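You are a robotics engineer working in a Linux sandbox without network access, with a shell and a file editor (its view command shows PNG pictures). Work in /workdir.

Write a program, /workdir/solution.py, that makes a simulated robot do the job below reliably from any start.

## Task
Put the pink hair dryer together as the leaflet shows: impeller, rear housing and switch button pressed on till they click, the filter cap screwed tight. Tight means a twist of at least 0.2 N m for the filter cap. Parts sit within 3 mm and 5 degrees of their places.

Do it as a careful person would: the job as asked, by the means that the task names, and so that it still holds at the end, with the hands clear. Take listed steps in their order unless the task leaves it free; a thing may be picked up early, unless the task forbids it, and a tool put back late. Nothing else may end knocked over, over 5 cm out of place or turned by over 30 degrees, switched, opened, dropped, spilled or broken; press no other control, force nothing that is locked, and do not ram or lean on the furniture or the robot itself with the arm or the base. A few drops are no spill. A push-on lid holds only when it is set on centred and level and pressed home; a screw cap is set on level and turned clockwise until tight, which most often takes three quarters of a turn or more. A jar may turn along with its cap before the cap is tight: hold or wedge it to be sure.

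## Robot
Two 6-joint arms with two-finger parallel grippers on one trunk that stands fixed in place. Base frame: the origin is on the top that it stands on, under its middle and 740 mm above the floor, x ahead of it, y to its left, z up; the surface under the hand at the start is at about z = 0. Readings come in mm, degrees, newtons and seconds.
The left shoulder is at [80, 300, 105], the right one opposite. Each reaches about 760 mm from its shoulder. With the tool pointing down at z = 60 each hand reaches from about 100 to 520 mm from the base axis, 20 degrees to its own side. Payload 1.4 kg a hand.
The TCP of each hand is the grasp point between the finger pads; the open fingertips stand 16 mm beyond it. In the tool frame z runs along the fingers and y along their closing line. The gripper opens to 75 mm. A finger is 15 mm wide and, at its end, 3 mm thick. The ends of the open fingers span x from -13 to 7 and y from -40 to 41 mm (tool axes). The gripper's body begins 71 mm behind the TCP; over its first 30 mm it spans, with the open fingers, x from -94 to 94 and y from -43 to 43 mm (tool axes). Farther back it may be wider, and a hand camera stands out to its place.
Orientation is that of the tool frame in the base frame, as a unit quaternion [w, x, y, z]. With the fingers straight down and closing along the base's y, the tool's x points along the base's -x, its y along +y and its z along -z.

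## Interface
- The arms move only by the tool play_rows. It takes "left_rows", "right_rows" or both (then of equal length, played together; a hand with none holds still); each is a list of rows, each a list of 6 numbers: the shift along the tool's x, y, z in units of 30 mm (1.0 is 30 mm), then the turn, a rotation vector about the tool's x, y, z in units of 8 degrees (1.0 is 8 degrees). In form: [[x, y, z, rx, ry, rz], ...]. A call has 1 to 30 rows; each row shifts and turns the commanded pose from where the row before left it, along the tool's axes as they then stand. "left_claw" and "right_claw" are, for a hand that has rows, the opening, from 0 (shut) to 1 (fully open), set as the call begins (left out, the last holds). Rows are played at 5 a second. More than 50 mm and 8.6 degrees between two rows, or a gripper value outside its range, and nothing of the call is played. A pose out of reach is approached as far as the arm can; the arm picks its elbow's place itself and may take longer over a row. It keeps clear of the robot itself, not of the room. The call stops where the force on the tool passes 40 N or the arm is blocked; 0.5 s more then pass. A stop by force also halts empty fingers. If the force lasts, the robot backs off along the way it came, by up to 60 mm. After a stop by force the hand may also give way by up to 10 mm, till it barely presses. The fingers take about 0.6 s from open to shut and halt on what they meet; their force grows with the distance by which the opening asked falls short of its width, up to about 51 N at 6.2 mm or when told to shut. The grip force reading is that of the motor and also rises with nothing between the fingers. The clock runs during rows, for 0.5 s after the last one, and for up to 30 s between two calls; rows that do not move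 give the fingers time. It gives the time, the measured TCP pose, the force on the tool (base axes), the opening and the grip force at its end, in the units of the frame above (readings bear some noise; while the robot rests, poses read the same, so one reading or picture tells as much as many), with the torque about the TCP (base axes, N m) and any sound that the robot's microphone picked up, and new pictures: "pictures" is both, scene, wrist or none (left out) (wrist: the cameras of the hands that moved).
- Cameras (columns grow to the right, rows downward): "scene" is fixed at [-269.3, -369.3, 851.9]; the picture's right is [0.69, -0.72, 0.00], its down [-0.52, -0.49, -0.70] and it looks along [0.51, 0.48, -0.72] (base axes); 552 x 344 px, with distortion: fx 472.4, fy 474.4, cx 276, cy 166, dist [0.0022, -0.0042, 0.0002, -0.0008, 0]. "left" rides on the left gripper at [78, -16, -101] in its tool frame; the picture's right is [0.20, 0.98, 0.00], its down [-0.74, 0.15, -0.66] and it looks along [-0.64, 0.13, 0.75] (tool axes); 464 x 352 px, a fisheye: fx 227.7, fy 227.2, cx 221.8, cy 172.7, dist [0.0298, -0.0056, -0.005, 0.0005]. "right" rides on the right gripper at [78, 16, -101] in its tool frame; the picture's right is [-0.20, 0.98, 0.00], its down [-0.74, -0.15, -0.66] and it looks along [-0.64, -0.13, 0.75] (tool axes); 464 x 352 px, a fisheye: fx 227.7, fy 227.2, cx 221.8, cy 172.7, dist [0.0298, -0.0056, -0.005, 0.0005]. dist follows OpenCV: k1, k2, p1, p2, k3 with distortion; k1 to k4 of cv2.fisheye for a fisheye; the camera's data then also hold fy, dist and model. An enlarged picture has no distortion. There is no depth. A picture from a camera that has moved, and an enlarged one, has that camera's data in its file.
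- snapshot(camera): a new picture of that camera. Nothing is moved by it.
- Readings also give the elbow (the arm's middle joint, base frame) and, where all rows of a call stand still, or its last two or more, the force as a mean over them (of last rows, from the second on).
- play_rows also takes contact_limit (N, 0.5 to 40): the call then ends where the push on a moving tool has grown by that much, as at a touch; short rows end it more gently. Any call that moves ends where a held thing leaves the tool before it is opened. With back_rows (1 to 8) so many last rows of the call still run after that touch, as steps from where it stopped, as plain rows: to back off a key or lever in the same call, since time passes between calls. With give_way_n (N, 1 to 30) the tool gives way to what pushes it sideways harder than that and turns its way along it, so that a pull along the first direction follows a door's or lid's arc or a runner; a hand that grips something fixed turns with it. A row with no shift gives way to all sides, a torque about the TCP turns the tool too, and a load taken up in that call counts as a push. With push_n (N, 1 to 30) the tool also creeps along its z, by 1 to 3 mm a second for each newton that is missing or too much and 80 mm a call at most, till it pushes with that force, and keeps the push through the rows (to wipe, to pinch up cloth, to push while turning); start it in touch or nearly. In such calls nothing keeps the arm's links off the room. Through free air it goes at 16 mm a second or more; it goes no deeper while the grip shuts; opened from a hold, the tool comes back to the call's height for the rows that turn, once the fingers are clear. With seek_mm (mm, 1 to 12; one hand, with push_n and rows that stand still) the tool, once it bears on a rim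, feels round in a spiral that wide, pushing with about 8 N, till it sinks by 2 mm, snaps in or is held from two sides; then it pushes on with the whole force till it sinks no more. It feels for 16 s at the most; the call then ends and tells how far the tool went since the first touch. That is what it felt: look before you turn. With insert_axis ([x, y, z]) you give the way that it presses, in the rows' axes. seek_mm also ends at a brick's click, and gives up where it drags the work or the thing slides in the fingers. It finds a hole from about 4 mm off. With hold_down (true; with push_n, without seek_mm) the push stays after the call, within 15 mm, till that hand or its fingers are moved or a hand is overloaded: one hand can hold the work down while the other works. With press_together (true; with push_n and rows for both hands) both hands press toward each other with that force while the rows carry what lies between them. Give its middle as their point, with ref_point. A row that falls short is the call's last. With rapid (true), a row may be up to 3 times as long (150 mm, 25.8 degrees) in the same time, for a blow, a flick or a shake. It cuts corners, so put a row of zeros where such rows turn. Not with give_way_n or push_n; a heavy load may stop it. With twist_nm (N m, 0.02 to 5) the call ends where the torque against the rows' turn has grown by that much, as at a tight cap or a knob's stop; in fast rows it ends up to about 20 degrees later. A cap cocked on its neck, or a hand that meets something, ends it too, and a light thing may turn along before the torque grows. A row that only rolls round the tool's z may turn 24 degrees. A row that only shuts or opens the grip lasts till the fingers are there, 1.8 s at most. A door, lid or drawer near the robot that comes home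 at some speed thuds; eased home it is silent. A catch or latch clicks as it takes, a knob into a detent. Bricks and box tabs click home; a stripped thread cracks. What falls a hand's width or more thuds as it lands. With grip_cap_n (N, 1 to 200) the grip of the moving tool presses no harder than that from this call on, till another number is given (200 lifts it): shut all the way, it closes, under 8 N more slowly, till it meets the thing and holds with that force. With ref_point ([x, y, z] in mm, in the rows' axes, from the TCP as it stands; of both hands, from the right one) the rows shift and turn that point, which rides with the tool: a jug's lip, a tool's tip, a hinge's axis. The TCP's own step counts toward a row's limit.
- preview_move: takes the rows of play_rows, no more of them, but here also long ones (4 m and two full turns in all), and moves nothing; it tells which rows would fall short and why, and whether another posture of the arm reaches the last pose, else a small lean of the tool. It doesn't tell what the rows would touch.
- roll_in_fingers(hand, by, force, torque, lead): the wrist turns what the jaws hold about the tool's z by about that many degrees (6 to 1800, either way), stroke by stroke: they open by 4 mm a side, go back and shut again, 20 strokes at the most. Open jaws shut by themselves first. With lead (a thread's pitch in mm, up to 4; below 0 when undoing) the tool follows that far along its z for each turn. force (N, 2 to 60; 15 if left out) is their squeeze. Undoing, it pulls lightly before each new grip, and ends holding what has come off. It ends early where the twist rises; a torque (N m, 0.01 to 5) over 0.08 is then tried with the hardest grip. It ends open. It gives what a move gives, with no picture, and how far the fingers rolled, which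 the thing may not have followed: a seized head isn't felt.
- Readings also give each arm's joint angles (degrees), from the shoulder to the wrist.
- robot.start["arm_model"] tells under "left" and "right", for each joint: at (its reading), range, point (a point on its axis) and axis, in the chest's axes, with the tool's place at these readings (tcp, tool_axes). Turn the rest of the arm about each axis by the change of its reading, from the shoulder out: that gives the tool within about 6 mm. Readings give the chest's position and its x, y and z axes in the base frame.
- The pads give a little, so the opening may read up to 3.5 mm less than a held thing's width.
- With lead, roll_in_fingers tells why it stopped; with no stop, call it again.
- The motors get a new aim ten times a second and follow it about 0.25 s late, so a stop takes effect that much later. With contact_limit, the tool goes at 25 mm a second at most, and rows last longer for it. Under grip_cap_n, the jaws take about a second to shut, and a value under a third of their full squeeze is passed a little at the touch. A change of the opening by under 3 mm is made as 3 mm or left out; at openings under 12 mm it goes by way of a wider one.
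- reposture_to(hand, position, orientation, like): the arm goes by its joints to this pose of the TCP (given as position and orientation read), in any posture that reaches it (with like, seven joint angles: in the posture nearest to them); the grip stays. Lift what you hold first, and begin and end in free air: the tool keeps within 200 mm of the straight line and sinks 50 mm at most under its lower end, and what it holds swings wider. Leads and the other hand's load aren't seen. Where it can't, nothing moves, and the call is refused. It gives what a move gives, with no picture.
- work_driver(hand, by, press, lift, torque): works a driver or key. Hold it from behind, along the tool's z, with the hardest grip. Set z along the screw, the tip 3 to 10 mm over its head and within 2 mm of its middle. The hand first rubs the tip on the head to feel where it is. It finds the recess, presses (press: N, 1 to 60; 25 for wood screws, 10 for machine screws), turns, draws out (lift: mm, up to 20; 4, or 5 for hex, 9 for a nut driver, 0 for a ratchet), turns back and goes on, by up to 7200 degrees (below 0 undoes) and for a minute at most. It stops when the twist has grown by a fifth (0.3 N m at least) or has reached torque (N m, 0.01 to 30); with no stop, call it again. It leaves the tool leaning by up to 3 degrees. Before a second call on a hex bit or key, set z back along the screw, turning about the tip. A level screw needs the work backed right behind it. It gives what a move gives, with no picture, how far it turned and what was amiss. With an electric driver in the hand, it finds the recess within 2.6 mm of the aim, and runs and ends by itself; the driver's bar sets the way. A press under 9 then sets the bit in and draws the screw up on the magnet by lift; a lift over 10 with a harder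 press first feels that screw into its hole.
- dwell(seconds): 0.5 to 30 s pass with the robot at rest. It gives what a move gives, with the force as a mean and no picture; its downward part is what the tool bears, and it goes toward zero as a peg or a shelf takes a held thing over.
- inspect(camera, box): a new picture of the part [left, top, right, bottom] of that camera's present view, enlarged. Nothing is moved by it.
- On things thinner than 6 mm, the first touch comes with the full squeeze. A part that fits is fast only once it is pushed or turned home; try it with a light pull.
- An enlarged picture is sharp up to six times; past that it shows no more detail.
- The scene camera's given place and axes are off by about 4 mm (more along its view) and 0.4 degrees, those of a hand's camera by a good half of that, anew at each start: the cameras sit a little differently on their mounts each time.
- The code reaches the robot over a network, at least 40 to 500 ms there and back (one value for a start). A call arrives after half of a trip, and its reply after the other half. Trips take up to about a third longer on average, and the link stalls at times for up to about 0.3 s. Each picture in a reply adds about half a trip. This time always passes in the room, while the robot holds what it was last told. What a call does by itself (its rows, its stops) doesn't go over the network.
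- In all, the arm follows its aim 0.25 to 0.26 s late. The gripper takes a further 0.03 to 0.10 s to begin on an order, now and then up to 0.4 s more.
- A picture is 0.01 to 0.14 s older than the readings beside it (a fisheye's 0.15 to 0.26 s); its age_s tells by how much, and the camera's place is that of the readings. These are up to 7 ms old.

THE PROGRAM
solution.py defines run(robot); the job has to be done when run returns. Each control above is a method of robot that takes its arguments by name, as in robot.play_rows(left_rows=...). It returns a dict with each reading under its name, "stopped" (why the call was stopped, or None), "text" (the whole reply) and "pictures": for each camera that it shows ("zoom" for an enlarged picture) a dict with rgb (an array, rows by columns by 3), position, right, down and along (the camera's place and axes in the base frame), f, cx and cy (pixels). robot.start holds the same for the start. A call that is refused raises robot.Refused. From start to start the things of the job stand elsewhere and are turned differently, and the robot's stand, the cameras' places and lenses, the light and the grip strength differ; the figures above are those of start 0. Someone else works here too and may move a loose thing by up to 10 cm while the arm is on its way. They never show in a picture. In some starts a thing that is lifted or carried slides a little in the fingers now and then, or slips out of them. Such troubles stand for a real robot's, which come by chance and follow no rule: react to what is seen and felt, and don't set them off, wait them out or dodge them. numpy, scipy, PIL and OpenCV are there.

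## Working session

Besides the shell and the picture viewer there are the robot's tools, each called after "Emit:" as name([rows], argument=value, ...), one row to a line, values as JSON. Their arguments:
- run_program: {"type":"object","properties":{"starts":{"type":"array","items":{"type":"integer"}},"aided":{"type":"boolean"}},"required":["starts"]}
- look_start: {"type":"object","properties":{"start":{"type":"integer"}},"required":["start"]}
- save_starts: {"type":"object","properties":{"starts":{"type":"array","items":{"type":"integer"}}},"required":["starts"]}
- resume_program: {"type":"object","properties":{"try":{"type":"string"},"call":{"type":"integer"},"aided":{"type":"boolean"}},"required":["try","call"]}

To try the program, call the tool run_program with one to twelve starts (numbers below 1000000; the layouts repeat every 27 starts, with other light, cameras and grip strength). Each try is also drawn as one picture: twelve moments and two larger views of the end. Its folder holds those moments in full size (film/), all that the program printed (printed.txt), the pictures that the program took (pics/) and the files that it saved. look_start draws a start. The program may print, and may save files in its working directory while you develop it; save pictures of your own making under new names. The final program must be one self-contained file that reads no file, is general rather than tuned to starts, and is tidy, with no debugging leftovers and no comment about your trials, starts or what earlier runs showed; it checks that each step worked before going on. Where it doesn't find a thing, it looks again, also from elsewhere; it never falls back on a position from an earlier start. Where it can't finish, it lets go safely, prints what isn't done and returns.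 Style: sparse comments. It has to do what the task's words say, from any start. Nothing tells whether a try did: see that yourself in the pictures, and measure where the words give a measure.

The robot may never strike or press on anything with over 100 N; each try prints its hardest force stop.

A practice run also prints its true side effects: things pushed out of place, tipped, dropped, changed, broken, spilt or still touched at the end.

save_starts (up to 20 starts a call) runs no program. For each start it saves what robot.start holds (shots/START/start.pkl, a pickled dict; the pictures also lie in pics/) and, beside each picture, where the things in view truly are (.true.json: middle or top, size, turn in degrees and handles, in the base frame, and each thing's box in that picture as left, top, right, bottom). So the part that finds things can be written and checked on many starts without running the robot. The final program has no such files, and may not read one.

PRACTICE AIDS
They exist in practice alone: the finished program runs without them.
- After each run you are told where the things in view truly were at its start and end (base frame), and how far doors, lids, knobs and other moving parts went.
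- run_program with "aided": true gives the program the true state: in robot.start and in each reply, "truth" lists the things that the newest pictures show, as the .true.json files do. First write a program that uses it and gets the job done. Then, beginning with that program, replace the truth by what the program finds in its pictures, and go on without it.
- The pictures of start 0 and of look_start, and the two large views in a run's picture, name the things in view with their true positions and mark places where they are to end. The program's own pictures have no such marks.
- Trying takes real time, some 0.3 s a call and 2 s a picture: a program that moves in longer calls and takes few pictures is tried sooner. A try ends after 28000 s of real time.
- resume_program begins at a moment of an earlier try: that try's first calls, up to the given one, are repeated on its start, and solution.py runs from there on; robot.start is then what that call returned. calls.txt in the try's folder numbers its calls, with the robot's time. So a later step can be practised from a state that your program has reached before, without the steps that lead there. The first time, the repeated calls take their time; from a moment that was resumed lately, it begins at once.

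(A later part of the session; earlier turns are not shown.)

```bash
cd /workdir && cat build.sh && ./build.sh && wc -l solution.py src/*.py
```

```text
#!/bin/bash
# build.sh final -> the real program;  build.sh [extra.py ...] -> with the development harness
cd /workdir
if [ "$1" = final ]; then cat src/*.py | grep -v '#dbg$' > solution.py; else cat src/*.py exp/dev3.py "$@" > solution.py; fi
python -m py_compile solution.py && wc -l solution.py; python -m pyflakes solution.py 2>/dev/null | head
2532 solution.py
  2532 solution.py
   166 src/a_base.py
   312 src/b_vision.py
   189 src/c_models.py
   166 src/d_world.py
   517 src/e_arm.py
   188 src/f_find.py
   222 src/g_plan.py
   151 src/h_search.py
   454 src/i_work.py
    77 src/z_job.py
  4974 total
```

```bash
cd /workdir && cat src/i_work.py
```

```text
# ---------------------------------------------------------------- handling the parts

class Hands:
    """Taking parts up, setting them down and bringing them to the dryer."""

    def __init__(self, world, search):
        self.world, self.search = world, search
        self.main, self.helper = sorted(world.arms, key=lambda a: norm(a.root - world.body[:3, 3]))

    def fetch(self, part):
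        """Takes the part up for putting it in, or else moves it one step nearer to a pose that allows that."""
        for daring in (False, True):
            planner = Planner(self.world, part, self.main, daring)
            direct = part.tilt < 4 and planner.direct(part.T)
            move = (not direct or direct[0] > 7) and planner.detour()
            if direct or move:
                break
        note("FETCH", part.name, direct and (direct[0], show(direct[1], part.T)), move and (planner.dbg, show(move[1], move[0]), move[2][:3, 3], move[2][:3, 2], show(move[3], move[2])))  #dbg
        if move:
            part.T, take, goal, leave = move
            if self.take(part, take):
                self.set_down(part, goal, leave)
        elif direct:
            self.take(part, direct[1])
        else:
            part.lose()
            raise Trouble("no hand can take the %s where it lies" % part.name)

    def look_at(self, arm, part, doubt, afresh=False):
        """Corrects the pose of a loose part from the hand's own camera; afresh, it also weighs other postures."""
        upright = part.tilt < 4
        turns = [0.7, 0.7, 6] if upright else [doubt, doubt, 6]
        prior = spread([doubt, doubt, min(doubt, 1.8)], 1)
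        prior[3:, 3:] = spread(1, turns, part.T[:3, :3])[3:, 3:]
        pic = arm.zoom(part.middle, part.size + 8 + 2 * doubt)
        expected = Trace(pic, [(part.shape, part.T)], part.middle)
        if expected.w.sum() < 0.3 * expected.possible:
            return
        worth, T = appraise(pic, part, part.T, prior, strict=0.5)
        note("   look", worth, pic.dbg, untwist(T @ inv(part.T), part.middle) * DEG, versus(part))  #dbg
        if worth < 0.52:
            part.lose()
            raise Trouble("the %s is no longer where it was" % part.name)
        part.T = upended(part, T) if upright else T
        if afresh:
            other, T = settle(self.world, part, [pic], part.middle, doubt, strict=0.5)
            if other > worth + 0.06 and 15 < angle(T[:3, 2], part.T[:3, 2]) < (165 if part.reversible else 181):
                note("   otherwise", other)  #dbg
                part.rest_at(T)

    def take(self, part, grasp):
        """Tells whether it took the part; if not, things lie otherwise than was planned for."""
        arm, planned = grasp.arm, grasp.tool(part.T)
        arm.reach(grasp.tool(part.T, Planner.HOVER), **arm.jaws(grasp.opening))
        as_before = self.search.muster(part, arm.sight())
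        self.look_at(arm, part, 5, afresh=True)
        far, turn = gap(planned, grasp.tool(part.T))
        if far > 7 or turn > 8 or not as_before:
            return False
        arm.retreat = [arm.tool]
        arm.move(grasp.tool(part.T, 25))
        self.look_at(arm, part, 2)
        arm.move(grasp.tool(part.T, 5), step=5)
        self.look_at(arm, part, 1)
        arm.arrive(grasp.tool(part.T), 0.9)
        arm.claw(0, part.squeeze, rows=9)
        note("  closed", arm.width, arm.reply[arm.side + "_finger_force"], arm.force, apply(inv(grasp.tool(part.T)), arm.tool[:3, 3]), versus(part))  #dbg
        if abs(arm.width + 1 - grasp.grip.width) > 4:
            part.lose()
            raise Trouble("the fingers missed the %s" % part.name)
        arm.hold(part, between_fingers(part, arm.tool, grasp.grip))
        arm.retreat, self.world.heard = [], ""
        arm.lift(Planner.RISE)
        self.look_in_hand(arm, 1.5, 3)
        self.search.muster(part)
        return True

    def look_in_hand(self, arm, shift, turn):
        part = arm.held
        pic = arm.zoom(part.middle, part.size + 12)
        for scale in (1, 3):
            worth, T = appraise(pic, part, part.T, spread(shift * scale, turn * scale), apply(arm.tool, PAD), 0.7)
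            note("   held", worth, pic.dbg, untwist(T @ inv(part.T), apply(arm.tool, PAD)) * DEG, versus(part))  #dbg
            if worth > 0.7:
                break
        if worth > 0.45:
            arm.hold(part, T)

    def free(self, arm):
        """After some trouble, brings a hand clear of the work, and empty."""
        if arm.held:
            arm.claw(0, rows=10)
            if arm.width < 5:
                arm.held.lose()
                arm.held = None
        if arm.retreat and not arm.held:
            arm.send([arm.q] * 2)
            if arm.width > 5:
                arm.claw(arm.width + 14)
        arm.back_off()
        if arm.held:
            self.put_aside(arm)

    def put_aside(self, arm):
        part = arm.held
        self.look_in_hand(arm, 1.5, 3)
        way = Planner(self.world, part, arm).aside(arm, *arm.grip())
        if not way:
            raise Trouble("there is no place to set the %s down" % part.name)
        self.set_down(part, *way)

    def set_down(self, part, goal, leave):
        arm = leave.arm

        def place(height):
            tool = leave.tool(goal)
            T = tool @ inv(arm.tool) @ part.T
            if angle(T[:3, 2], goal[:3, 2]) < 4.5:
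                T = pose(swing(T[:3, 2], goal[:3, 2]) @ T[:3, :3])
            shift = apply(goal, UP * part.height / 2) - apply(T, UP * part.height / 2)
            shift[2] = apply(goal, part.corners)[:, 2].min() + height - apply(T, part.corners)[:, 2].min()
            return shifted(T, shift) @ inv(part.T) @ arm.tool

        arm.reach(place(Planner.RISE))
        arm.sight()
        self.look_in_hand(arm, 1, 2)
        arm.move(place(4), step=5)
        arm.follow(arm.straight(place(-1), step=2), free=False, rest=2)
        note("  down", arm.force, versus(part))  #dbg
        arm.retreat = [shifted(arm.tool, -Planner.HOVER * arm.tool[:3, 2])]
        arm.let_go(leave.opening)
        part.rest_at(resting(self.world, part, part.middle, goal[:3, 2]))
        arm.back_off()
        worth, T = settle(self.world, part, [arm.zoom(part.middle, part.size + 22)], part.middle, 4)
        part.rest_at(T)
        note("  set down", worth, versus(part))  #dbg
        if worth < 0.68:
            part.lose()

    # at the dryer

    def witness(self, part):
        """The camera that best sees the part's place from across the main hand's line of sight, and how well."""
        point = self.world.home(part, part.mouth)[:3, 3]
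        ray = unit(point - self.main.camera[:3, 3])
        merits = [(c.view_of(point, part.radius, self.world.mates(part)) ** 2 * norm(cross(ray, unit(point - c.camera[:3, 3]))), c)
                  for c in (self.helper, self.search.scene)]
        return max(merits, key=lambda m: m[0])

    def post_witness(self, part):
        point = self.world.home(part, part.mouth)[:3, 3]
        if self.witness(part)[0] < 0.6:
            q = self.helper.viewpoint(point, 330, self.world.mates(part), unit(point - self.main.camera[:3, 3]))
            if q is not None:
                self.helper.travel(q)
                self.helper.sight()
        note("  witness", self.witness(part)[0], self.witness(part)[1].name, self.helper.q)  #dbg

    def views(self, part):
        """Two pictures of a part at the dryer, each placed by the dryer itself."""
        mouth = self.world.home(part, part.mouth)[:3, 3]
        point = (mouth + part.middle) / 2 - UP * 4
        radius = max(part.radius + 22, norm(mouth - part.middle) / 2 + part.height / 2 + 14)
        marks = [m for m in self.world.dryer() if m[0] is STEM or not part.on_stem]
        return [c.focus(point, radius, marks, 0.1 if part.on_stem else 1.5) for c in (self.main, self.witness(part)[1])]

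    def gauge(self, part, shift=0.8, turn=1.2):
        """Corrects the pose of the held part against the dryer; tells whether a camera made out the dryer."""
        arm, pics = self.main, self.views(part)
        for scale in (1, 4):
            fit = Fit(pics, [(part.shape, part.T)], apply(arm.tool, PAD), spread(shift * scale, turn * scale))
            if fit.score > 0.75 * part.clarity:
                break
        if fit.score > 0.5 * part.clarity:
            arm.hold(part, fit.M @ part.T)
        note("  gauge", fit.score, fit.count, untwist(fit.M, apply(arm.tool, PAD)) * DEG, arm.force, at_home(part))  #dbg
        return any(pic.sure for pic in pics)

    def astray(self, part):
        """Where the part's underside is, from the foot of its axis in the dryer."""
        return part.T[:3, 3] - self.world.home(part, 0)[:3, 3]

    def over(self, part, entry, height):
        """The tool pose that holds the part upright on its axis in the dryer."""
        tool = self.main.tool
        R = swing(part.T[:3, 2], UP)
        R = swing(unit(R @ tool[:3, 1] * (1, 1, 0)), entry.closing) @ R
        return pose(R @ part.T[:3, :3], self.world.home(part, height)[:3, 3]) @ inv(part.T) @ tool

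    def put_in(self, part):
        arm, world = self.main, self.world
        entry = Planner(world, part, arm).entry(arm.grip()[1])
        if not entry:
            raise Trouble("the %s is held at a slant" % part.name)
        note("PUT IN", part.name, show(entry, world.home(part)))  #dbg
        top = world.headroom(part)
        arm.reach(self.over(part, entry, top + 20))
        self.helper.rest(arm.q)
        arm.sight()
        self.post_witness(part)
        if not self.gauge(part, 1.5, 2):
            raise Trouble("the dryer is not where it was")
        arm.retreat = [self.over(part, entry, top + 20)]
        if top > part.mouth + 5:
            arm.move(self.over(part, entry, top + 5), step=5)
            self.gauge(part)
        self.enter(part, entry)
        arm.move(self.over(part, entry, part.release), step=3, free=False, rest=2)
        note("  deep", arm.force, at_home(part))  #dbg
        if part.snaps:
            self.press(part)
        if part.screws:
            Wrench(self, part).turn(30, lean_on=3)
        arm.let_go(entry.opening)
        part.state = "set"
        arm.back_off()

    def line_up(self, part, entry, dip):
        """Brings the part to where a dip of the shoulder will take it into its place."""
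        arm, tolerance = self.main, 0.5 if part.snug else 0.75

        def ready():
            point = part.T[:3, 3]
            return twist(-4 * arm.levers(point) @ dip, point) @ self.over(part, entry, part.mouth - 1)

        arm.move(ready(), step=4, free=False)
        for _ in range(3):
            arm.arrive(ready(), tolerance, part.T[:3, 3])
            self.gauge(part)
            if self.entered(part) or norm((ready() @ inv(arm.tool) @ part.T - part.T)[:2, 3]) < tolerance and part.tilt < 1.8:
                return

    def enter(self, part, entry):
        arm = self.main
        dip = arm.SHOULDER / -arm.levers(part.T[:3, 3])[2, 1]
        dipped = None
        for _ in range(8):
            self.line_up(part, entry, dip)
            if dipped is not None and self.entered(part):       # it had caught after all, and has raised the dryer
                arm.must(arm.follow(joint_line(arm.sign, arm.q, dipped, 2, 1), rest=3, free=False))
            elif not self.entered(part):
                depth = self.astray(part)[2] - part.mouth + 5
                arm.must(arm.follow([arm.q + dip * depth * share for share in (0.25, 0.5, 0.75, 1)], rest=3, free=False))
            note("  peck", arm.force, at_home(part))  #dbg
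            for more in (0.5, 0.5, 0):
                self.gauge(part, 1, 2)
                if self.entered(part) or "snap" in self.world.heard:
                    return
                x, y, z = self.astray(part)
                if more and (z > part.mouth + 0.6 or math.hypot(x, y) < 0.8):       # the shoulder may have stuck
                    arm.must(arm.send([arm.aim + more * share * arm.SHOULDER for share in (0.5, 1, 1, 1)]))
            dipped = arm.q
        raise Trouble("the %s does not go in" % part.name)

    def entered(self, part):
        x, y, z = self.astray(part)
        return math.hypot(x, y) < 2.2 and z + part.radius * math.sin(math.radians(part.tilt)) < part.mouth - 0.8

    def press(self, part):
        arm, world = self.main, self.world
        aim, lead = arm.aim.copy(), arm.lead_for(-UP, part.T[:3, 3])
        force, stopped = 0, None
        while force < Planner.PRESS and "snap" not in world.heard and not stopped:
            stopped = arm.send([aim + lead * (force + more) for more in (2, 4, 5, 5)])
            force += 5
            note("  press", force, arm.force, world.heard, stopped)  #dbg
        if not stopped:
            arm.send([aim + lead * force * share for share in (0.8, 0.6, 0.4, 0.2, 0, 0)])
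        if "snap" not in world.heard:
            self.gauge(part, 1.5, 3)
            if norm(self.astray(part) - UP * part.seat) > 1.8:
                raise Trouble("the %s did not click" % part.name)

    def tamp(self, part, force):
        """Pushes a part that stands proud of its seat down with the shut fingertips."""
        arm = self.main
        axes = arm.tool[:3, :3]
        radius, height = part.crown or (0, part.height)
        top = apply(part.T, UP * height) + radius * unit(axes[:, 2] * (1, 1, 0))
        proud = self.astray(part)[2] - part.seat

        def tips(above):
            return pose(axes, top + UP * above - axes @ TIP)

        arm.retreat = [arm.tool]
        arm.claw(0, 10, rows=7)
        arm.move(tips(6), step=6)
        arm.move(tips(-1), step=2, free=False)
        arm.move(tips(-1 - proud), step=1.5, free=False, rest=3, push=arm.lead_for(-force * UP, top))
        note("  tamped", force, arm.force, apply(arm.tool, TIP) - top)  #dbg
        arm.back_off()
        arm.claw(60)

    def on_dryer(self, part, heights, shift, turn, need):
        """Fits a part that is not held to where it is on the dryer; tells whether it is there."""
        R = swing(part.T[:3, 2], UP) @ part.T[:3, :3]
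        part.T = pose(R, self.world.home(part, max(part.seat, part.mouth - 10))[:3, 3])
        pics, found = self.views(part), []
        for height in heights:
            T = pose(R, self.world.home(part, height)[:3, 3])
            fit = Fit(pics, [(part.shape, T)], apply(T, UP * part.height), spread([shift, shift, 2.5], [turn, turn, 8]))
            found.append((fit.score, fit.M @ T))
        score, part.T = max(found, key=lambda f: f[0])
        note("  on dryer", score / part.clarity, at_home(part))  #dbg
        return score > need * part.clarity

    def fell_on_dryer(self, part):
        """Looks for a part that was lost over the dryer."""
        world = self.world
        if part.last_seen is None or norm((part.last_seen - world.home(part)[:3, 3])[:2]) > 30:
            return False
        if not self.search.go_see(world.home(part, part.mouth)[:3, 3], 200, [self.main]):
            return False
        self.main.sight()
        self.post_witness(part)
        part.T = world.home(part)
        if not self.on_dryer(part, np.arange(part.seat, world.headroom(part) + 8, 6), 4, 6, 0.7):
            part.lose()
            return False
        part.state = "set" if self.entered(part) and not part.snaps else "loose"
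        return True

    def sits(self, part):
        if not self.on_dryer(part, np.arange(part.seat, part.release + 8, 6), 0.8, 1.5, 0.5):
            part.lose()
            raise Trouble("the %s is not on the dryer" % part.name)
        return part.snaps or part.screws or self.astray(part)[2] < part.seat + 2.4 and part.tilt < 4

    def seat(self, part):
        """Sees that a part that was let go on the dryer sits in its place, and helps it there."""
        world, posture, sits = self.world, self.main.q, self.sits(part)
        if part.screws:
            Wrench(self, part).tighten()
            if world.sprung:
                self.main.travel(posture)
                self.views(part)
        for force in (8, 18, 28):
            if (world.sprung or not sits) and part.tilt < 6:
                self.tamp(part, force)
                sits = self.sits(part)
        part.state = "home" if sits else "loose"
        if sits:
            part.T = pose(upended(part, part.T)[:3, :3], world.home(part)[:3, 3])


def upended(part, T):
    """The same place, but exactly upright."""
    return pose(swing(T[:3, 2], UP) @ T[:3, :3], apply(T, UP * part.height / 2) - UP * part.height / 2)


def between_fingers(part, tool, grip):
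    """The part's pose once the fingers have centred it."""
    y, z, point = tool[:3, 1], part.T[:3, 2], apply(part.T, UP * grip.height)
    R = swing(z, z - (z @ y) * y)
    return pose(R, point - ((point - tool[:3, 3]) @ y) * y - R @ point) @ part.T


class Wrench:
    """One hand holds the housing while the other turns the cap, stroke by stroke."""
    STROKE, PITCH, TIGHT = 30, 4.0, 0.27

    def __init__(self, hands, cap):
        self.hands, self.cap, self.world = hands, cap, hands.world
        self.arm, self.holder = hands.main, hands.helper
        self.axis, self.twists, self.turned = self.world.body[:3, 3], [], 0

    def twist(self):
        arm = self.arm
        force = np.array(arm.reply[arm.side + "_force"])
        return arm.reply[arm.side + "_wrist_torque"][2] + cross(arm.tool[:3, 3] - self.axis, force)[2] / 1000

    def rise(self, count):
        """How far the last few twists all exceed that of the running thread."""
        return min(self.twists[-count:]) - min(0.25, np.median(self.twists[:15])) if self.twists else 0.0

    @property
    def tight(self):
        return self.rise(2) > self.TIGHT or self.rise(1) > 1.5 * self.TIGHT

    def turn(self, stroke, lean_on=0):
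        """Turns the gripped cap clockwise, by a stroke or till it is tight."""
        arm, start, done = self.arm, self.arm.tool, 0
        while done < stroke and not self.tight:
            angles = done + (3 if self.rise(1) > 0.15 else 6) * vec(1, 2, 3) / 3
            path = [arm.joints_for(shifted(turned(start, self.axis, UP, -a), -UP * self.PITCH * a / 360), arm.way) for a in angles]
            arm.must(arm.follow(path, rest=2, push=arm.lead_for(-lean_on * UP, self.axis), free=False))
            self.turned += angles[-1] - done
            done = angles[-1]
            self.twists.append(self.twist())
        note("  turned", self.turned, np.array(self.twists[-7:]), arm.force, arm.width, self.world.heard, arm.reply[self.holder.side + "_wrist_torque"])  #dbg
        arm.send([arm.aim + (arm.q - arm.aim) * share for share in (1 / 3, 2 / 3, 1)])

    def sees_dryer(self, arm, height, radius):
        return arm.focus(self.axis + UP * height, radius, self.world.dryer() + [(self.cap.shape, self.cap.T)]).sure

    def hold_housing(self, hold):
        holder, body = self.holder, self.world.body
        holder.travel(holder.joints_for(hold.tool(body, Planner.HOLD_BACK)), **holder.jaws(75))
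        holder.sight()
        holder.retreat = [holder.tool]
        sure = False
        for back in (42, 0):
            sure |= self.sees_dryer(holder, hold.grip.height, 70)
            if not (sure or back):
                raise Trouble("the %s hand's camera does not make out the housing" % holder.side)
            holder.move(hold.tool(body, back), step=6)
        self.sees_dryer(holder, hold.grip.height, 70)
        holder.arrive(hold.tool(body), 0.8)
        holder.claw(0, 40, rows=9)
        note("  holding", holder.width, holder.force, at_home(self.cap))  #dbg
        if abs(holder.width + 1 - hold.grip.width) > min(4.0, 1.6 + 0.2 * len(self.world.mishaps)):
            raise Trouble("the fingers do not hold the housing where they should")
        holder.send([holder.q + holder.lead_for(0 * UP, self.axis, 0.2 * UP)] * 2)

    def stroke(self, grasp):
        """Grips the cap, turns it and swings back open."""
        arm, cap, before = self.arm, self.cap, self.turned
        self.sees_dryer(arm, 130, 55)
        arm.retreat = [shifted(grasp.tool(cap.T), UP * 45)]
        arm.move(grasp.tool(cap.T), step=6, free=False)
        arm.arrive(grasp.tool(cap.T), 0.8)
        if gap(arm.tool, grasp.tool(cap.T))[0] > 4:
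            raise Trouble("the hands are in each other's way")
        arm.claw(0, cap.squeeze, rows=8)
        note("  grip", arm.width, arm.force, at_home(cap), cap_turn())  #dbg
        if abs(arm.width + 1 - grasp.grip.width) > 4:
            raise Trouble("the fingers missed the cap")
        self.turn(self.STROKE)
        arm.claw(75, rows=4)
        back = [turned(arm.tool, self.axis, UP, (self.turned - before) * i / 6) for i in range(1, 7)]
        arm.must(arm.follow(list(map(arm.joints_for, back)), free=False))

    def tighten(self):
        world, arm, holder, cap = self.world, self.arm, self.holder, self.cap
        hold, grasp = Planner(world, cap, arm).two_handed(self.STROKE)
        note("TIGHTEN", show(hold, world.body), show(grasp, cap.T))  #dbg
        thread = proud = np.clip(self.hands.astray(cap)[2] - cap.seat, 0, self.PITCH)
        cap.T = world.home(cap, cap.seat + proud)
        arm.travel(arm.joints_for(shifted(grasp.tool(cap.T), UP * 45)), **arm.jaws(75))
        arm.sight()
        self.hold_housing(hold)
        while not self.tight and self.turned < 900:
            self.stroke(grasp)
            proud = max(0.0, thread - self.PITCH * self.turned / 360)
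            cap.T = world.home(cap, cap.seat + proud)
        arm.back_off()
        holder.send([holder.q] * 2)
        holder.claw(75, rows=5)
        if not self.tight or proud > 0.9:
            raise Trouble("the cap does not come tight on its seat")
        holder.back_off()
        holder.rest()
```

```bash
cd /workdir && cat src/z_job.py && cat src/d_world.py && cat exp/dev3.py && cat st.py
```

```text
# ---------------------------------------------------------------- the job

class Job:
    def __init__(self, robot):
        self.robot, self.world = robot, World()
        for side in ("left", "right"):
            Arm(robot, side, self.world)
        self.search, self.hands = Search(robot, self.world), None

    def attempt(self, action, *args):
        try:
            action(*args)
        except (Trouble, self.robot.Refused) as trouble:
            note("TROUBLE", trouble)  #dbg
            print("Trouble: %s." % trouble)
            return False
        return True

    def work(self):
        self.search.survey()
        self.hands = Hands(self.world, self.search)
        self.assemble()

    def assemble(self):
        for part in self.world.parts:
            self.world.mishaps = []
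            for _ in range(25):
                if part.state == "home":
                    break
                checkpoint(self)  #dbg
                if not self.attempt(self.advance, part):
                    self.world.mishaps += [arm.tool for arm in self.world.arms]
                    self.recover()
                    if part.state == "loose" and len(self.world.mishaps) > 2:
                        self.rest()
            else:
                raise Trouble("the %s could not be put in" % part.name)

    def advance(self, part):
        hands = self.hands
        strayed = [p for p in self.world.parts if p.state == "lost" and p.last_seen is not None]
        if part.state == "lost":
            if not hands.fell_on_dryer(part):
                self.search.find(part)
        elif part.state == "loose" and strayed:
            self.search.find(strayed[0])
        elif part.state == "loose":
            hands.fetch(part)
        elif part.state == "set":
            hands.seat(part)
        elif hands.main.held:
            hands.put_in(part)
        else:
            hands.put_aside(hands.helper)

    def recover(self):
        for arm in (self.hands.main, self.hands.helper):
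            any(self.attempt(self.hands.free, arm) for _ in range(3))

    def rest(self):
        for arm in self.world.arms * 2:
            self.attempt(arm.rest)

    def finish(self):
        if self.hands:
            self.recover()
        self.rest()


def run(robot):
    job = Job(robot)
    job.attempt(job.work)
    job.finish()
    left = [p.name for p in job.world.parts if p.state != "home"]
    print("Not done: %s." % ", ".join(left) if left else "The hair dryer is put together.")


# ---------------------------------------------------------------- what is where

class Obstacles:
    """Signed distance to tubes (pose, outer r, inner r, from z, to z), convex blocks and balls."""

    def __init__(self, tubes, blocks, balls):
        self.axis = np.array([t[0][:3, 2] for t in tubes])
        self.centre = np.array([apply(t[0], UP * (t[3] + t[4]) / 2) for t in tubes])
        self.outer, self.inner, self.half = np.array([(t[1], t[2] or -99, (t[4] - t[3]) / 2) for t in tubes]).T
        self.blocks = [(block, inv(T)) for block, T in blocks]
        self.balls = balls

    def room(self, P, blocks=None, depth=0):
        d = P[:, None] - self.centre
        t = (d * self.axis).sum(2)
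        rho = np.sqrt(np.maximum((d * d).sum(2) - t * t, 0))
        a, b = np.abs(t) - self.half, np.maximum(rho - self.outer, self.inner - rho)
        room = (np.hypot(np.maximum(a, 0), np.maximum(b, 0)) + np.minimum(np.maximum(a, b), 0)).min(1)
        room = np.minimum(room, P[:, 2] + depth)
        for block, T in blocks or self.blocks:
            room = np.minimum(room, block.distance(apply(T, P)))
        if len(self.balls):
            room = np.minimum(room, (cdist(P, self.balls[:, :3]) - self.balls[:, 3]).min(1))
        return room

    def room_across(self, P):
        """Like room, but the surfaces that things stand on don't count."""
        return self.room(P, self.blocks[1:], 999)

    def clearance(self, balls):
        return float((self.room(balls[:, :3]) - balls[:, 3]).min())


def moved_balls(T, balls):
    return np.c_[apply(T, balls[:, :3]), balls[:, 3]]


def ball_gap(A, B):
    return float((cdist(A[:, :3], B[:, :3]) - A[:, 3:] - B[:, 3]).min())


STAND_BALLS = np.array([(0, 0, 20, 62)] + [(-110, y, 645, 50) for y in (-45, 0, 45)] + [
    (-0.3 * h, 0, 60 + h, 34) for h in range(0, 560, 28)] + [(60, y, z, 55) for y in (-300, 300) for z in (40, 110, 170)], float)


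class World:
    STAND = [(np.eye(4), 52, 0, 0, 50), (np.eye(4), 45, 0, 50, 110), (pose(rot_y(-16.7), vec(0, 0, 60)), 34, 0, 0, 560),
             (pose(None, vec(-110, 0, 590)), 110, 0, 0, 110)] + [
        (pose(None, vec(60, y, 0)), 45, 0, 0, 130) for y in (-300, 300)]
    PLATES = [box(22, 98, y - 103, y + 103, 0, 50) for y in (-300, 300)]

    def __init__(self):
        self.parts = make_parts()
        self.board = self.body = self.leaflet = None
        self.arms, self.heard, self.mishaps = [], "", []

    def set_board(self, T):
        self.board, self.body, self.leaflet = T, T @ BODY_ON_BOARD, T @ LEAFLET_ON_BOARD

    @property
    def stand(self):
        """All places are reckoned from the board as first seen; this is where the arms then find their stand."""
        left, right = (arm.x[arm.BASE] for arm in self.arms)
        return twist(np.r_[(left + right)[:2] / 2, 0, 0, 0, (right[0] - left[0]) / 600], vec(60, 0, 0))

    @property
    def sprung(self):
        """Whether a catch was heard to spring open, and has not clicked shut since."""
        return self.heard.rfind("pop") > self.heard.rfind("snap")

    def home(self, part, height=None):
        """The pose of a part at its place, or on the way there with its underside at this height."""
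        T = self.body @ STEM_ON_BODY if part.on_stem else self.body
        return shifted(T, UP * (part.seat if height is None else height))

    def headroom(self, part):
        """The height over which a part can be brought in from the side."""
        return part.mouth if part.on_stem else max([BARREL_TOP] + [p.seat + p.height for p in self.parts if p.state == "home"])

    def dryer(self):
        return [(BODY, self.body), (STEM, self.body @ STEM_ON_BODY)] + [
            (p.shape, p.T) for p in self.parts if p.state == "home"]

    def mates(self, part):
        """The shapes of a part and of what it goes on or into."""
        return [part.shape] + ([STEM] if part.on_stem else [shape for shape, _ in self.dryer()])

    def landmarks(self):
        return [(BOARD, self.board)] + self.dryer()

    def blockers(self):
        """All that may hide something in a picture."""
        if self.board is None:
            return []
        return self.landmarks() + [(LEAFLET, self.leaflet)] + [
            (p.shape, p.T) for p in self.parts if p.T is not None and p.state != "home"]

    def obstacles(self, arm=None, skip=(), parked=False):
        stand = self.stand
        tubes, blocks = [(stand @ T, *sizes) for T, *sizes in self.STAND], [(plate, stand) for plate in self.PLATES]
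        if self.board is not None:
            tubes += [(self.body, *t) for t in BODY_TUBES] + [(self.body @ STEM_ON_BODY, 3, 0, 59, 68)]
            blocks = [(BOARD.blocks[0], self.board), (LEAFLET.blocks[0], self.leaflet)] + blocks
            blocks += [(b, self.board) for b in WALL] + [(b, self.body) for b in BODY_BLOCKS]
        for p in self.parts:
            if p.T is not None and p.state != "held" and p not in skip:
                tubes += [(p.T, r, inner * (p.state == "home"), z0, z1) for r, inner, z0, z1 in p.tubes]
        others = [a.balls(a.parks[-1] if parked else a.q, coarse=True) for a in self.arms if arm is not None and a is not arm]
        return Obstacles(tubes, blocks, np.vstack(others) if others else [])

    def hover(self, part, T):
        """How far a part in some pose floats over the board and the table, or is sunk in them."""
        P = apply(T, part.corners)
        return abs(min(P[:, 2].min(), BOARD.blocks[0].distance(apply(inv(self.board), P)).min()))

    def level(self, p):
        """Height of the surface under a point."""
        return BOARD_TOP if (np.abs(apply(inv(self.board), p)[:2]) < BOARD_HALF).all() else 0.0


def board_marks():
    """Points in the board's frame: pairs on and off its free edges, on the leaflet and on the dryer body."""
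    rim = [(x, -165, 0, -1) for x in np.linspace(-250, 250, 14)]
    rim += [(275 * s, y, s, 0) for s in (-1, 1) for y in np.linspace(-140, 140, 9)]
    rim = np.array(rim)
    inner, outer = (np.c_[rim[:, :2] + d * rim[:, 2:], np.full(len(rim), z)] for d, z in ((-20, BOARD_TOP), (26, 0)))
    paper = [apply(LEAFLET_ON_BOARD, vec(x, -97 + 0.577 * z, z)) for x in np.linspace(-185, 185, 6) for z in (45, 140, 235)]
    pink = [apply(BODY_ON_BOARD, vec(x, 0, 50)) for x in (-20, 0, 20, 50, 75, 100, 125)]
    return inner, outer, np.array(paper), np.array(pink)


def board_likeness(pic, poses):
    """How well the colours of a picture suit each of many board poses (an array of them)."""
    tones, to_camera = pic.tones(1.6), inv(pic.T) @ poses

    def colours(P):
        X = P @ to_camera[:, :3, :3].transpose(0, 2, 1) + to_camera[:, None, :3, 3]
        uv = pic.c + pic.f * X[..., :2] / np.maximum(X[..., 2:], 1e-3)
        seen = (X[..., 2] > 20) & (uv > 0).all(2) & (uv < (pic.w, pic.h)).all(2)
        return np.moveaxis(lookup(tones, np.clip(uv, -1, 2000)), 2, 0), seen

    (a, seen_a), (b, seen_b), (paper, seen_paper), (pink, seen_pink) = map(colours, board_marks())
    wood = seen_a & seen_b & (a[2] < -0.2) & (b[2] < -0.2) & (a[1] > 0) & (b[1] > 0)
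    score = (wood * np.clip((b[1] - a[1]) / 0.15, -1, 1)).sum(1)
    score += 0.5 * (seen_paper * np.where(paper[2] < -0.3, -1, paper[0] > 4.6)).sum(1)
    return score + 1.5 * (seen_pink & (pink[1] > 0.35) & (pink[2] > -0.15)).sum(1)


def many_twists(d, pivot):
    T = np.tile(np.eye(4), (len(d), 1, 1))
    T[:, :3, :3] = Rotation.from_rotvec(d[:, 3:]).as_matrix()
    T[:, :3, 3] = pivot + d[:, :3] - T[:, :3, :3] @ pivot
    return T


def rough_motion(pic, board, pivot, prior):
    """The motion of the board, within a wide prior, that best suits the colours of a picture."""
    root, rng = np.linalg.cholesky(prior), np.random.default_rng(1)
    best, size = np.zeros((1, 6)), 1.4
    for _ in range(4):
        z = (best[:, None] + size * rng.normal(size=(len(best), 6000 // len(best), 6))).reshape(-1, 6)
        worth = board_likeness(pic, many_twists(z @ root.T, pivot) @ board) - 0.15 * (z * z).sum(1)
        best, size = z[np.argsort(-worth)[:60]], size * 0.45
    return twist(root @ best.mean(0), pivot)


# ---- development harness
import pickle,time,traceback
np.set_printoptions(precision=2,suppress=True,linewidth=220)
DEG=np.array([1,1,1,57.3,57.3,57.3])
DEV=dict(calls=0,truth={},t=0.0,world=None,log=None,shots=[],points=[],cpu=time.process_time(),real=time.time())
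World.part=lambda s,name:next(p for p in s.parts if p.name==name)
def fmt(v):
    if isinstance(v,(float,np.floating)): return '%.2f'%v
    if isinstance(v,np.ndarray): return '['+' '.join('%.2f'%x if abs(x)<10 else '%.1f'%x for x in v.ravel())+']'
    if isinstance(v,(tuple,list)): return '('+' '.join(map(fmt,v))+')'
    return str(v)
def note(*a):
    if DEV['log']: print('c%d p%d'%(DEV['calls'],len(DEV['shots'])-1),*map(fmt,a),file=DEV['log'],flush=True)
def keep(pic):
    w=DEV['world']
    if w is not None:
        if DEV['shots']: DEV['shots'][-1]['T']=DEV['last'].T.copy()
        DEV['last']=pic
        DEV['shots'].append(dict(jpg=cv2.imencode('.jpg',pic.rgb[...,::-1],[cv2.IMWRITE_JPEG_QUALITY,96,cv2.IMWRITE_JPEG_SAMPLING_FACTOR,cv2.IMWRITE_JPEG_SAMPLING_FACTOR_444])[1].tobytes(),f=pic.f,c=pic.c,T=pic.T.copy(),T0=pic.T.copy(),
            cam=pic.source.name,call=DEV['calls'],tag=' '.join(f.name for f in traceback.extract_stack()[-6:-2] if f.name[0]!='<'),state=snapshot_state(),truth=dict(DEV['truth'])))
    return pic
ARM_KEYS='x way P band q aim doubt mount local in_hand parks retreat width tan tan_count fixed'.split()
def snapshot_state(full=False):
    import copy
    w=DEV['world']; sc=DEV['scene']
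    return copy.deepcopy(dict(board=w.board,body=w.body,parts=[{k:getattr(p,k) for k in('T','state','last_seen')} for p in w.parts],scene=dict(fixed=sc.fixed,tan=sc.tan,tan_count=sc.tan_count),
        arms=[dict({k:getattr(a,k) for k in ARM_KEYS if full or k!='P'},held=a.held and a.held.name) for a in w.arms]))
def restore_state(job,s):
    w=job.world
    if s['board'] is not None: w.set_board(s['board']); w.body=s['body']
    for p,d in zip(w.parts,s['parts']): p.__dict__.update(d)
    job.search.scene.__dict__.update(s['scene'])
    for a,d in zip(w.arms,s['arms']): a.__dict__.update(d); a.held=a.held and w.part(a.held)
    if s['board'] is not None: job.hands=Hands(w,job.search)
def checkpoint(job):
    DEV['points'].append((DEV['calls'],snapshot_state(True))); note('-- checkpoint t=%d cpu=%d real=%d'%(DEV['t'],time.process_time()-DEV['cpu'],time.time()-DEV['real']))
def true_in_world(t):
    b=DEV['truth'].get('dryer board')
    return apply(DEV['world'].board@inv(pose(rot_z(b['yaw']),vec(*b['centre'][:2],0))),vec(*t['centre']))
def versus(part):
    t=DEV['truth'].get(part.name)
    if not t or part.T is None: return '?'
    return 'tilt %.0f/%s err %s%s'%(part.tilt,t['tilt'],fmt(part.middle-true_in_world(t)),'' if t['call']>=DEV['calls']-1 else ' old')
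def at_home(part):
    t,b=DEV['truth'].get(part.name),DEV['truth'].get('dryer body'); w=DEV['world']
    s='AT %s %s'%(fmt(part.T[:3,3]-w.home(part,0)[:3,3]),fmt(np.degrees(part.T[:2,2])))
    if t and t['call']>=DEV['calls']-1: s+=' TRUE %s t%s body t%s'%(fmt((true_in_world(t)-UP*part.height/2-w.home(part,0)[:3,3]).round()).replace('.00',''),t['tilt'],b['tilt'])
    return s
def cap_turn():
    t=DEV['truth']
    return 'filter cap' in t and 'cap yaw %s housing %s'%(t['filter cap']['yaw'],t['rear housing']['yaw'])
def show(g,T):
    G=g.tool(T); return '%s h%s lean%d world%.0f az%.0f open%d cost%.1f'%(g.arm.side,g.grip.height,g.lean,angle(G[:3,2],-UP),(math.degrees(math.atan2(-G[0,1],G[1,1]))-g.arm.azimuth(G[:3,3])+180)%360-180,g.opening,g.cost)
class Proxy:
    def __init__(s,r): s.r=r; s.start=r.start; s.Refused=r.Refused; s.see(r.start)
    def see(s,reply):
        DEV['t']=reply.get('time_s',DEV['t'])
        if reply.get('pictures'):
            for t in reply.get('truth') or []: DEV['truth'][t['name']]=dict(centre=t['centre'],yaw=t['yaw'],tilt=t.get('tilt'),call=DEV['calls']) if 'centre' in t else None
        if reply.get('stopped') or reply.get('heard'): note('  !!',reply.get('stopped'),reply.get('heard'))
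        if DEV.get('text') and DEV['calls']: note('  text',repr(reply.get('text')),[k for k in reply if not k.startswith(('left','right','chest'))],len(reply))
    def __getattr__(s,name):
        def call(**kw):
            if DEV['t']>DEV.get('limit',1700): raise RuntimeError('dev time limit')
            reply=getattr(s.r,name)(**kw); DEV['calls']+=1; s.see(reply); return reply
        return call
real_run=run
RESUME=None
def run(robot):
    DEV['log']=open('log.txt','w')
    init=Job.__init__
    def new_init(job,r):
        init(job,r); DEV['world']=job.world; DEV['scene']=job.search.scene
        if RESUME:
            restore_state(job,RESUME[1]); job.search.survey=lambda:None
    Job.__init__=new_init
    proxy=Proxy(robot)
    if RESUME:
        DEV['calls']=RESUME[0]; st=dict(robot.start); st['pictures']={}
        for c in('left','right','scene'):
            r=proxy.snapshot(camera=c); st['pictures'][c]=r['pictures'][c]; st.update({k:v for k,v in r.items() if k!='pictures'})
        proxy.start=st
    try: real_run(proxy)
    except BaseException: note(traceback.format_exc()); raise
    finally:
        note('END t=%d cpu=%d real=%d'%(DEV['t'],time.process_time()-DEV['cpu'],time.time()-DEV['real']))
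        st={k:v for k,v in proxy.start.items() if k!='truth'}
        pickle.dump(dict(shots=DEV['shots'],points=DEV['points'],start=st),open('shots.pkl','wb'))
"""st.py RUN: one line per start and part"""
import sys,glob,re
for f in sorted(glob.glob('runs/%03d_start*/log.txt'%int(sys.argv[1])),key=lambda f:int(re.search(r'start(\d+)',f)[1])):
    out=[];cur=None
    for l in open(f):
        m=re.search(r'PUT IN \w+ (\w+) \w+ h\S+ lean(\d+)',l)
        if m: cur=dict(n=m[1][:4],lean=m[2],g=0,p=0,x=''); out.append(cur)
        if not cur: continue
        if ' gauge ' in l: cur['g']+=1
        if ' peck ' in l: cur['p']+=1
        m=re.search(r' press (\d+) .*snap',l)
        if m: cur['x']+=' S'+m[1]
        m=re.search(r'tamped (\d+)',l)
        if m: cur['x']+=' T'+m[1]
        m=re.search(r'on dryer (\S+) AT \[(\S+) (\S+) (\S+)\]',l)
        if m: cur['x']+=' %s@%s'%(m[1][1:] if m[1][0]=='0' else m[1],m[4])
        m=re.search(r'turned (\d+)',l)
        if m: cur['t']=m[1]
    print(re.search(r'start(\d+)',f)[1],' | '.join('%s L%s g%d p%d%s%s'%(c['n'],c['lean'],c['g'],c['p'],c['x'],' '+c['t']+'d' if 't' in c else '') for c in out))
```

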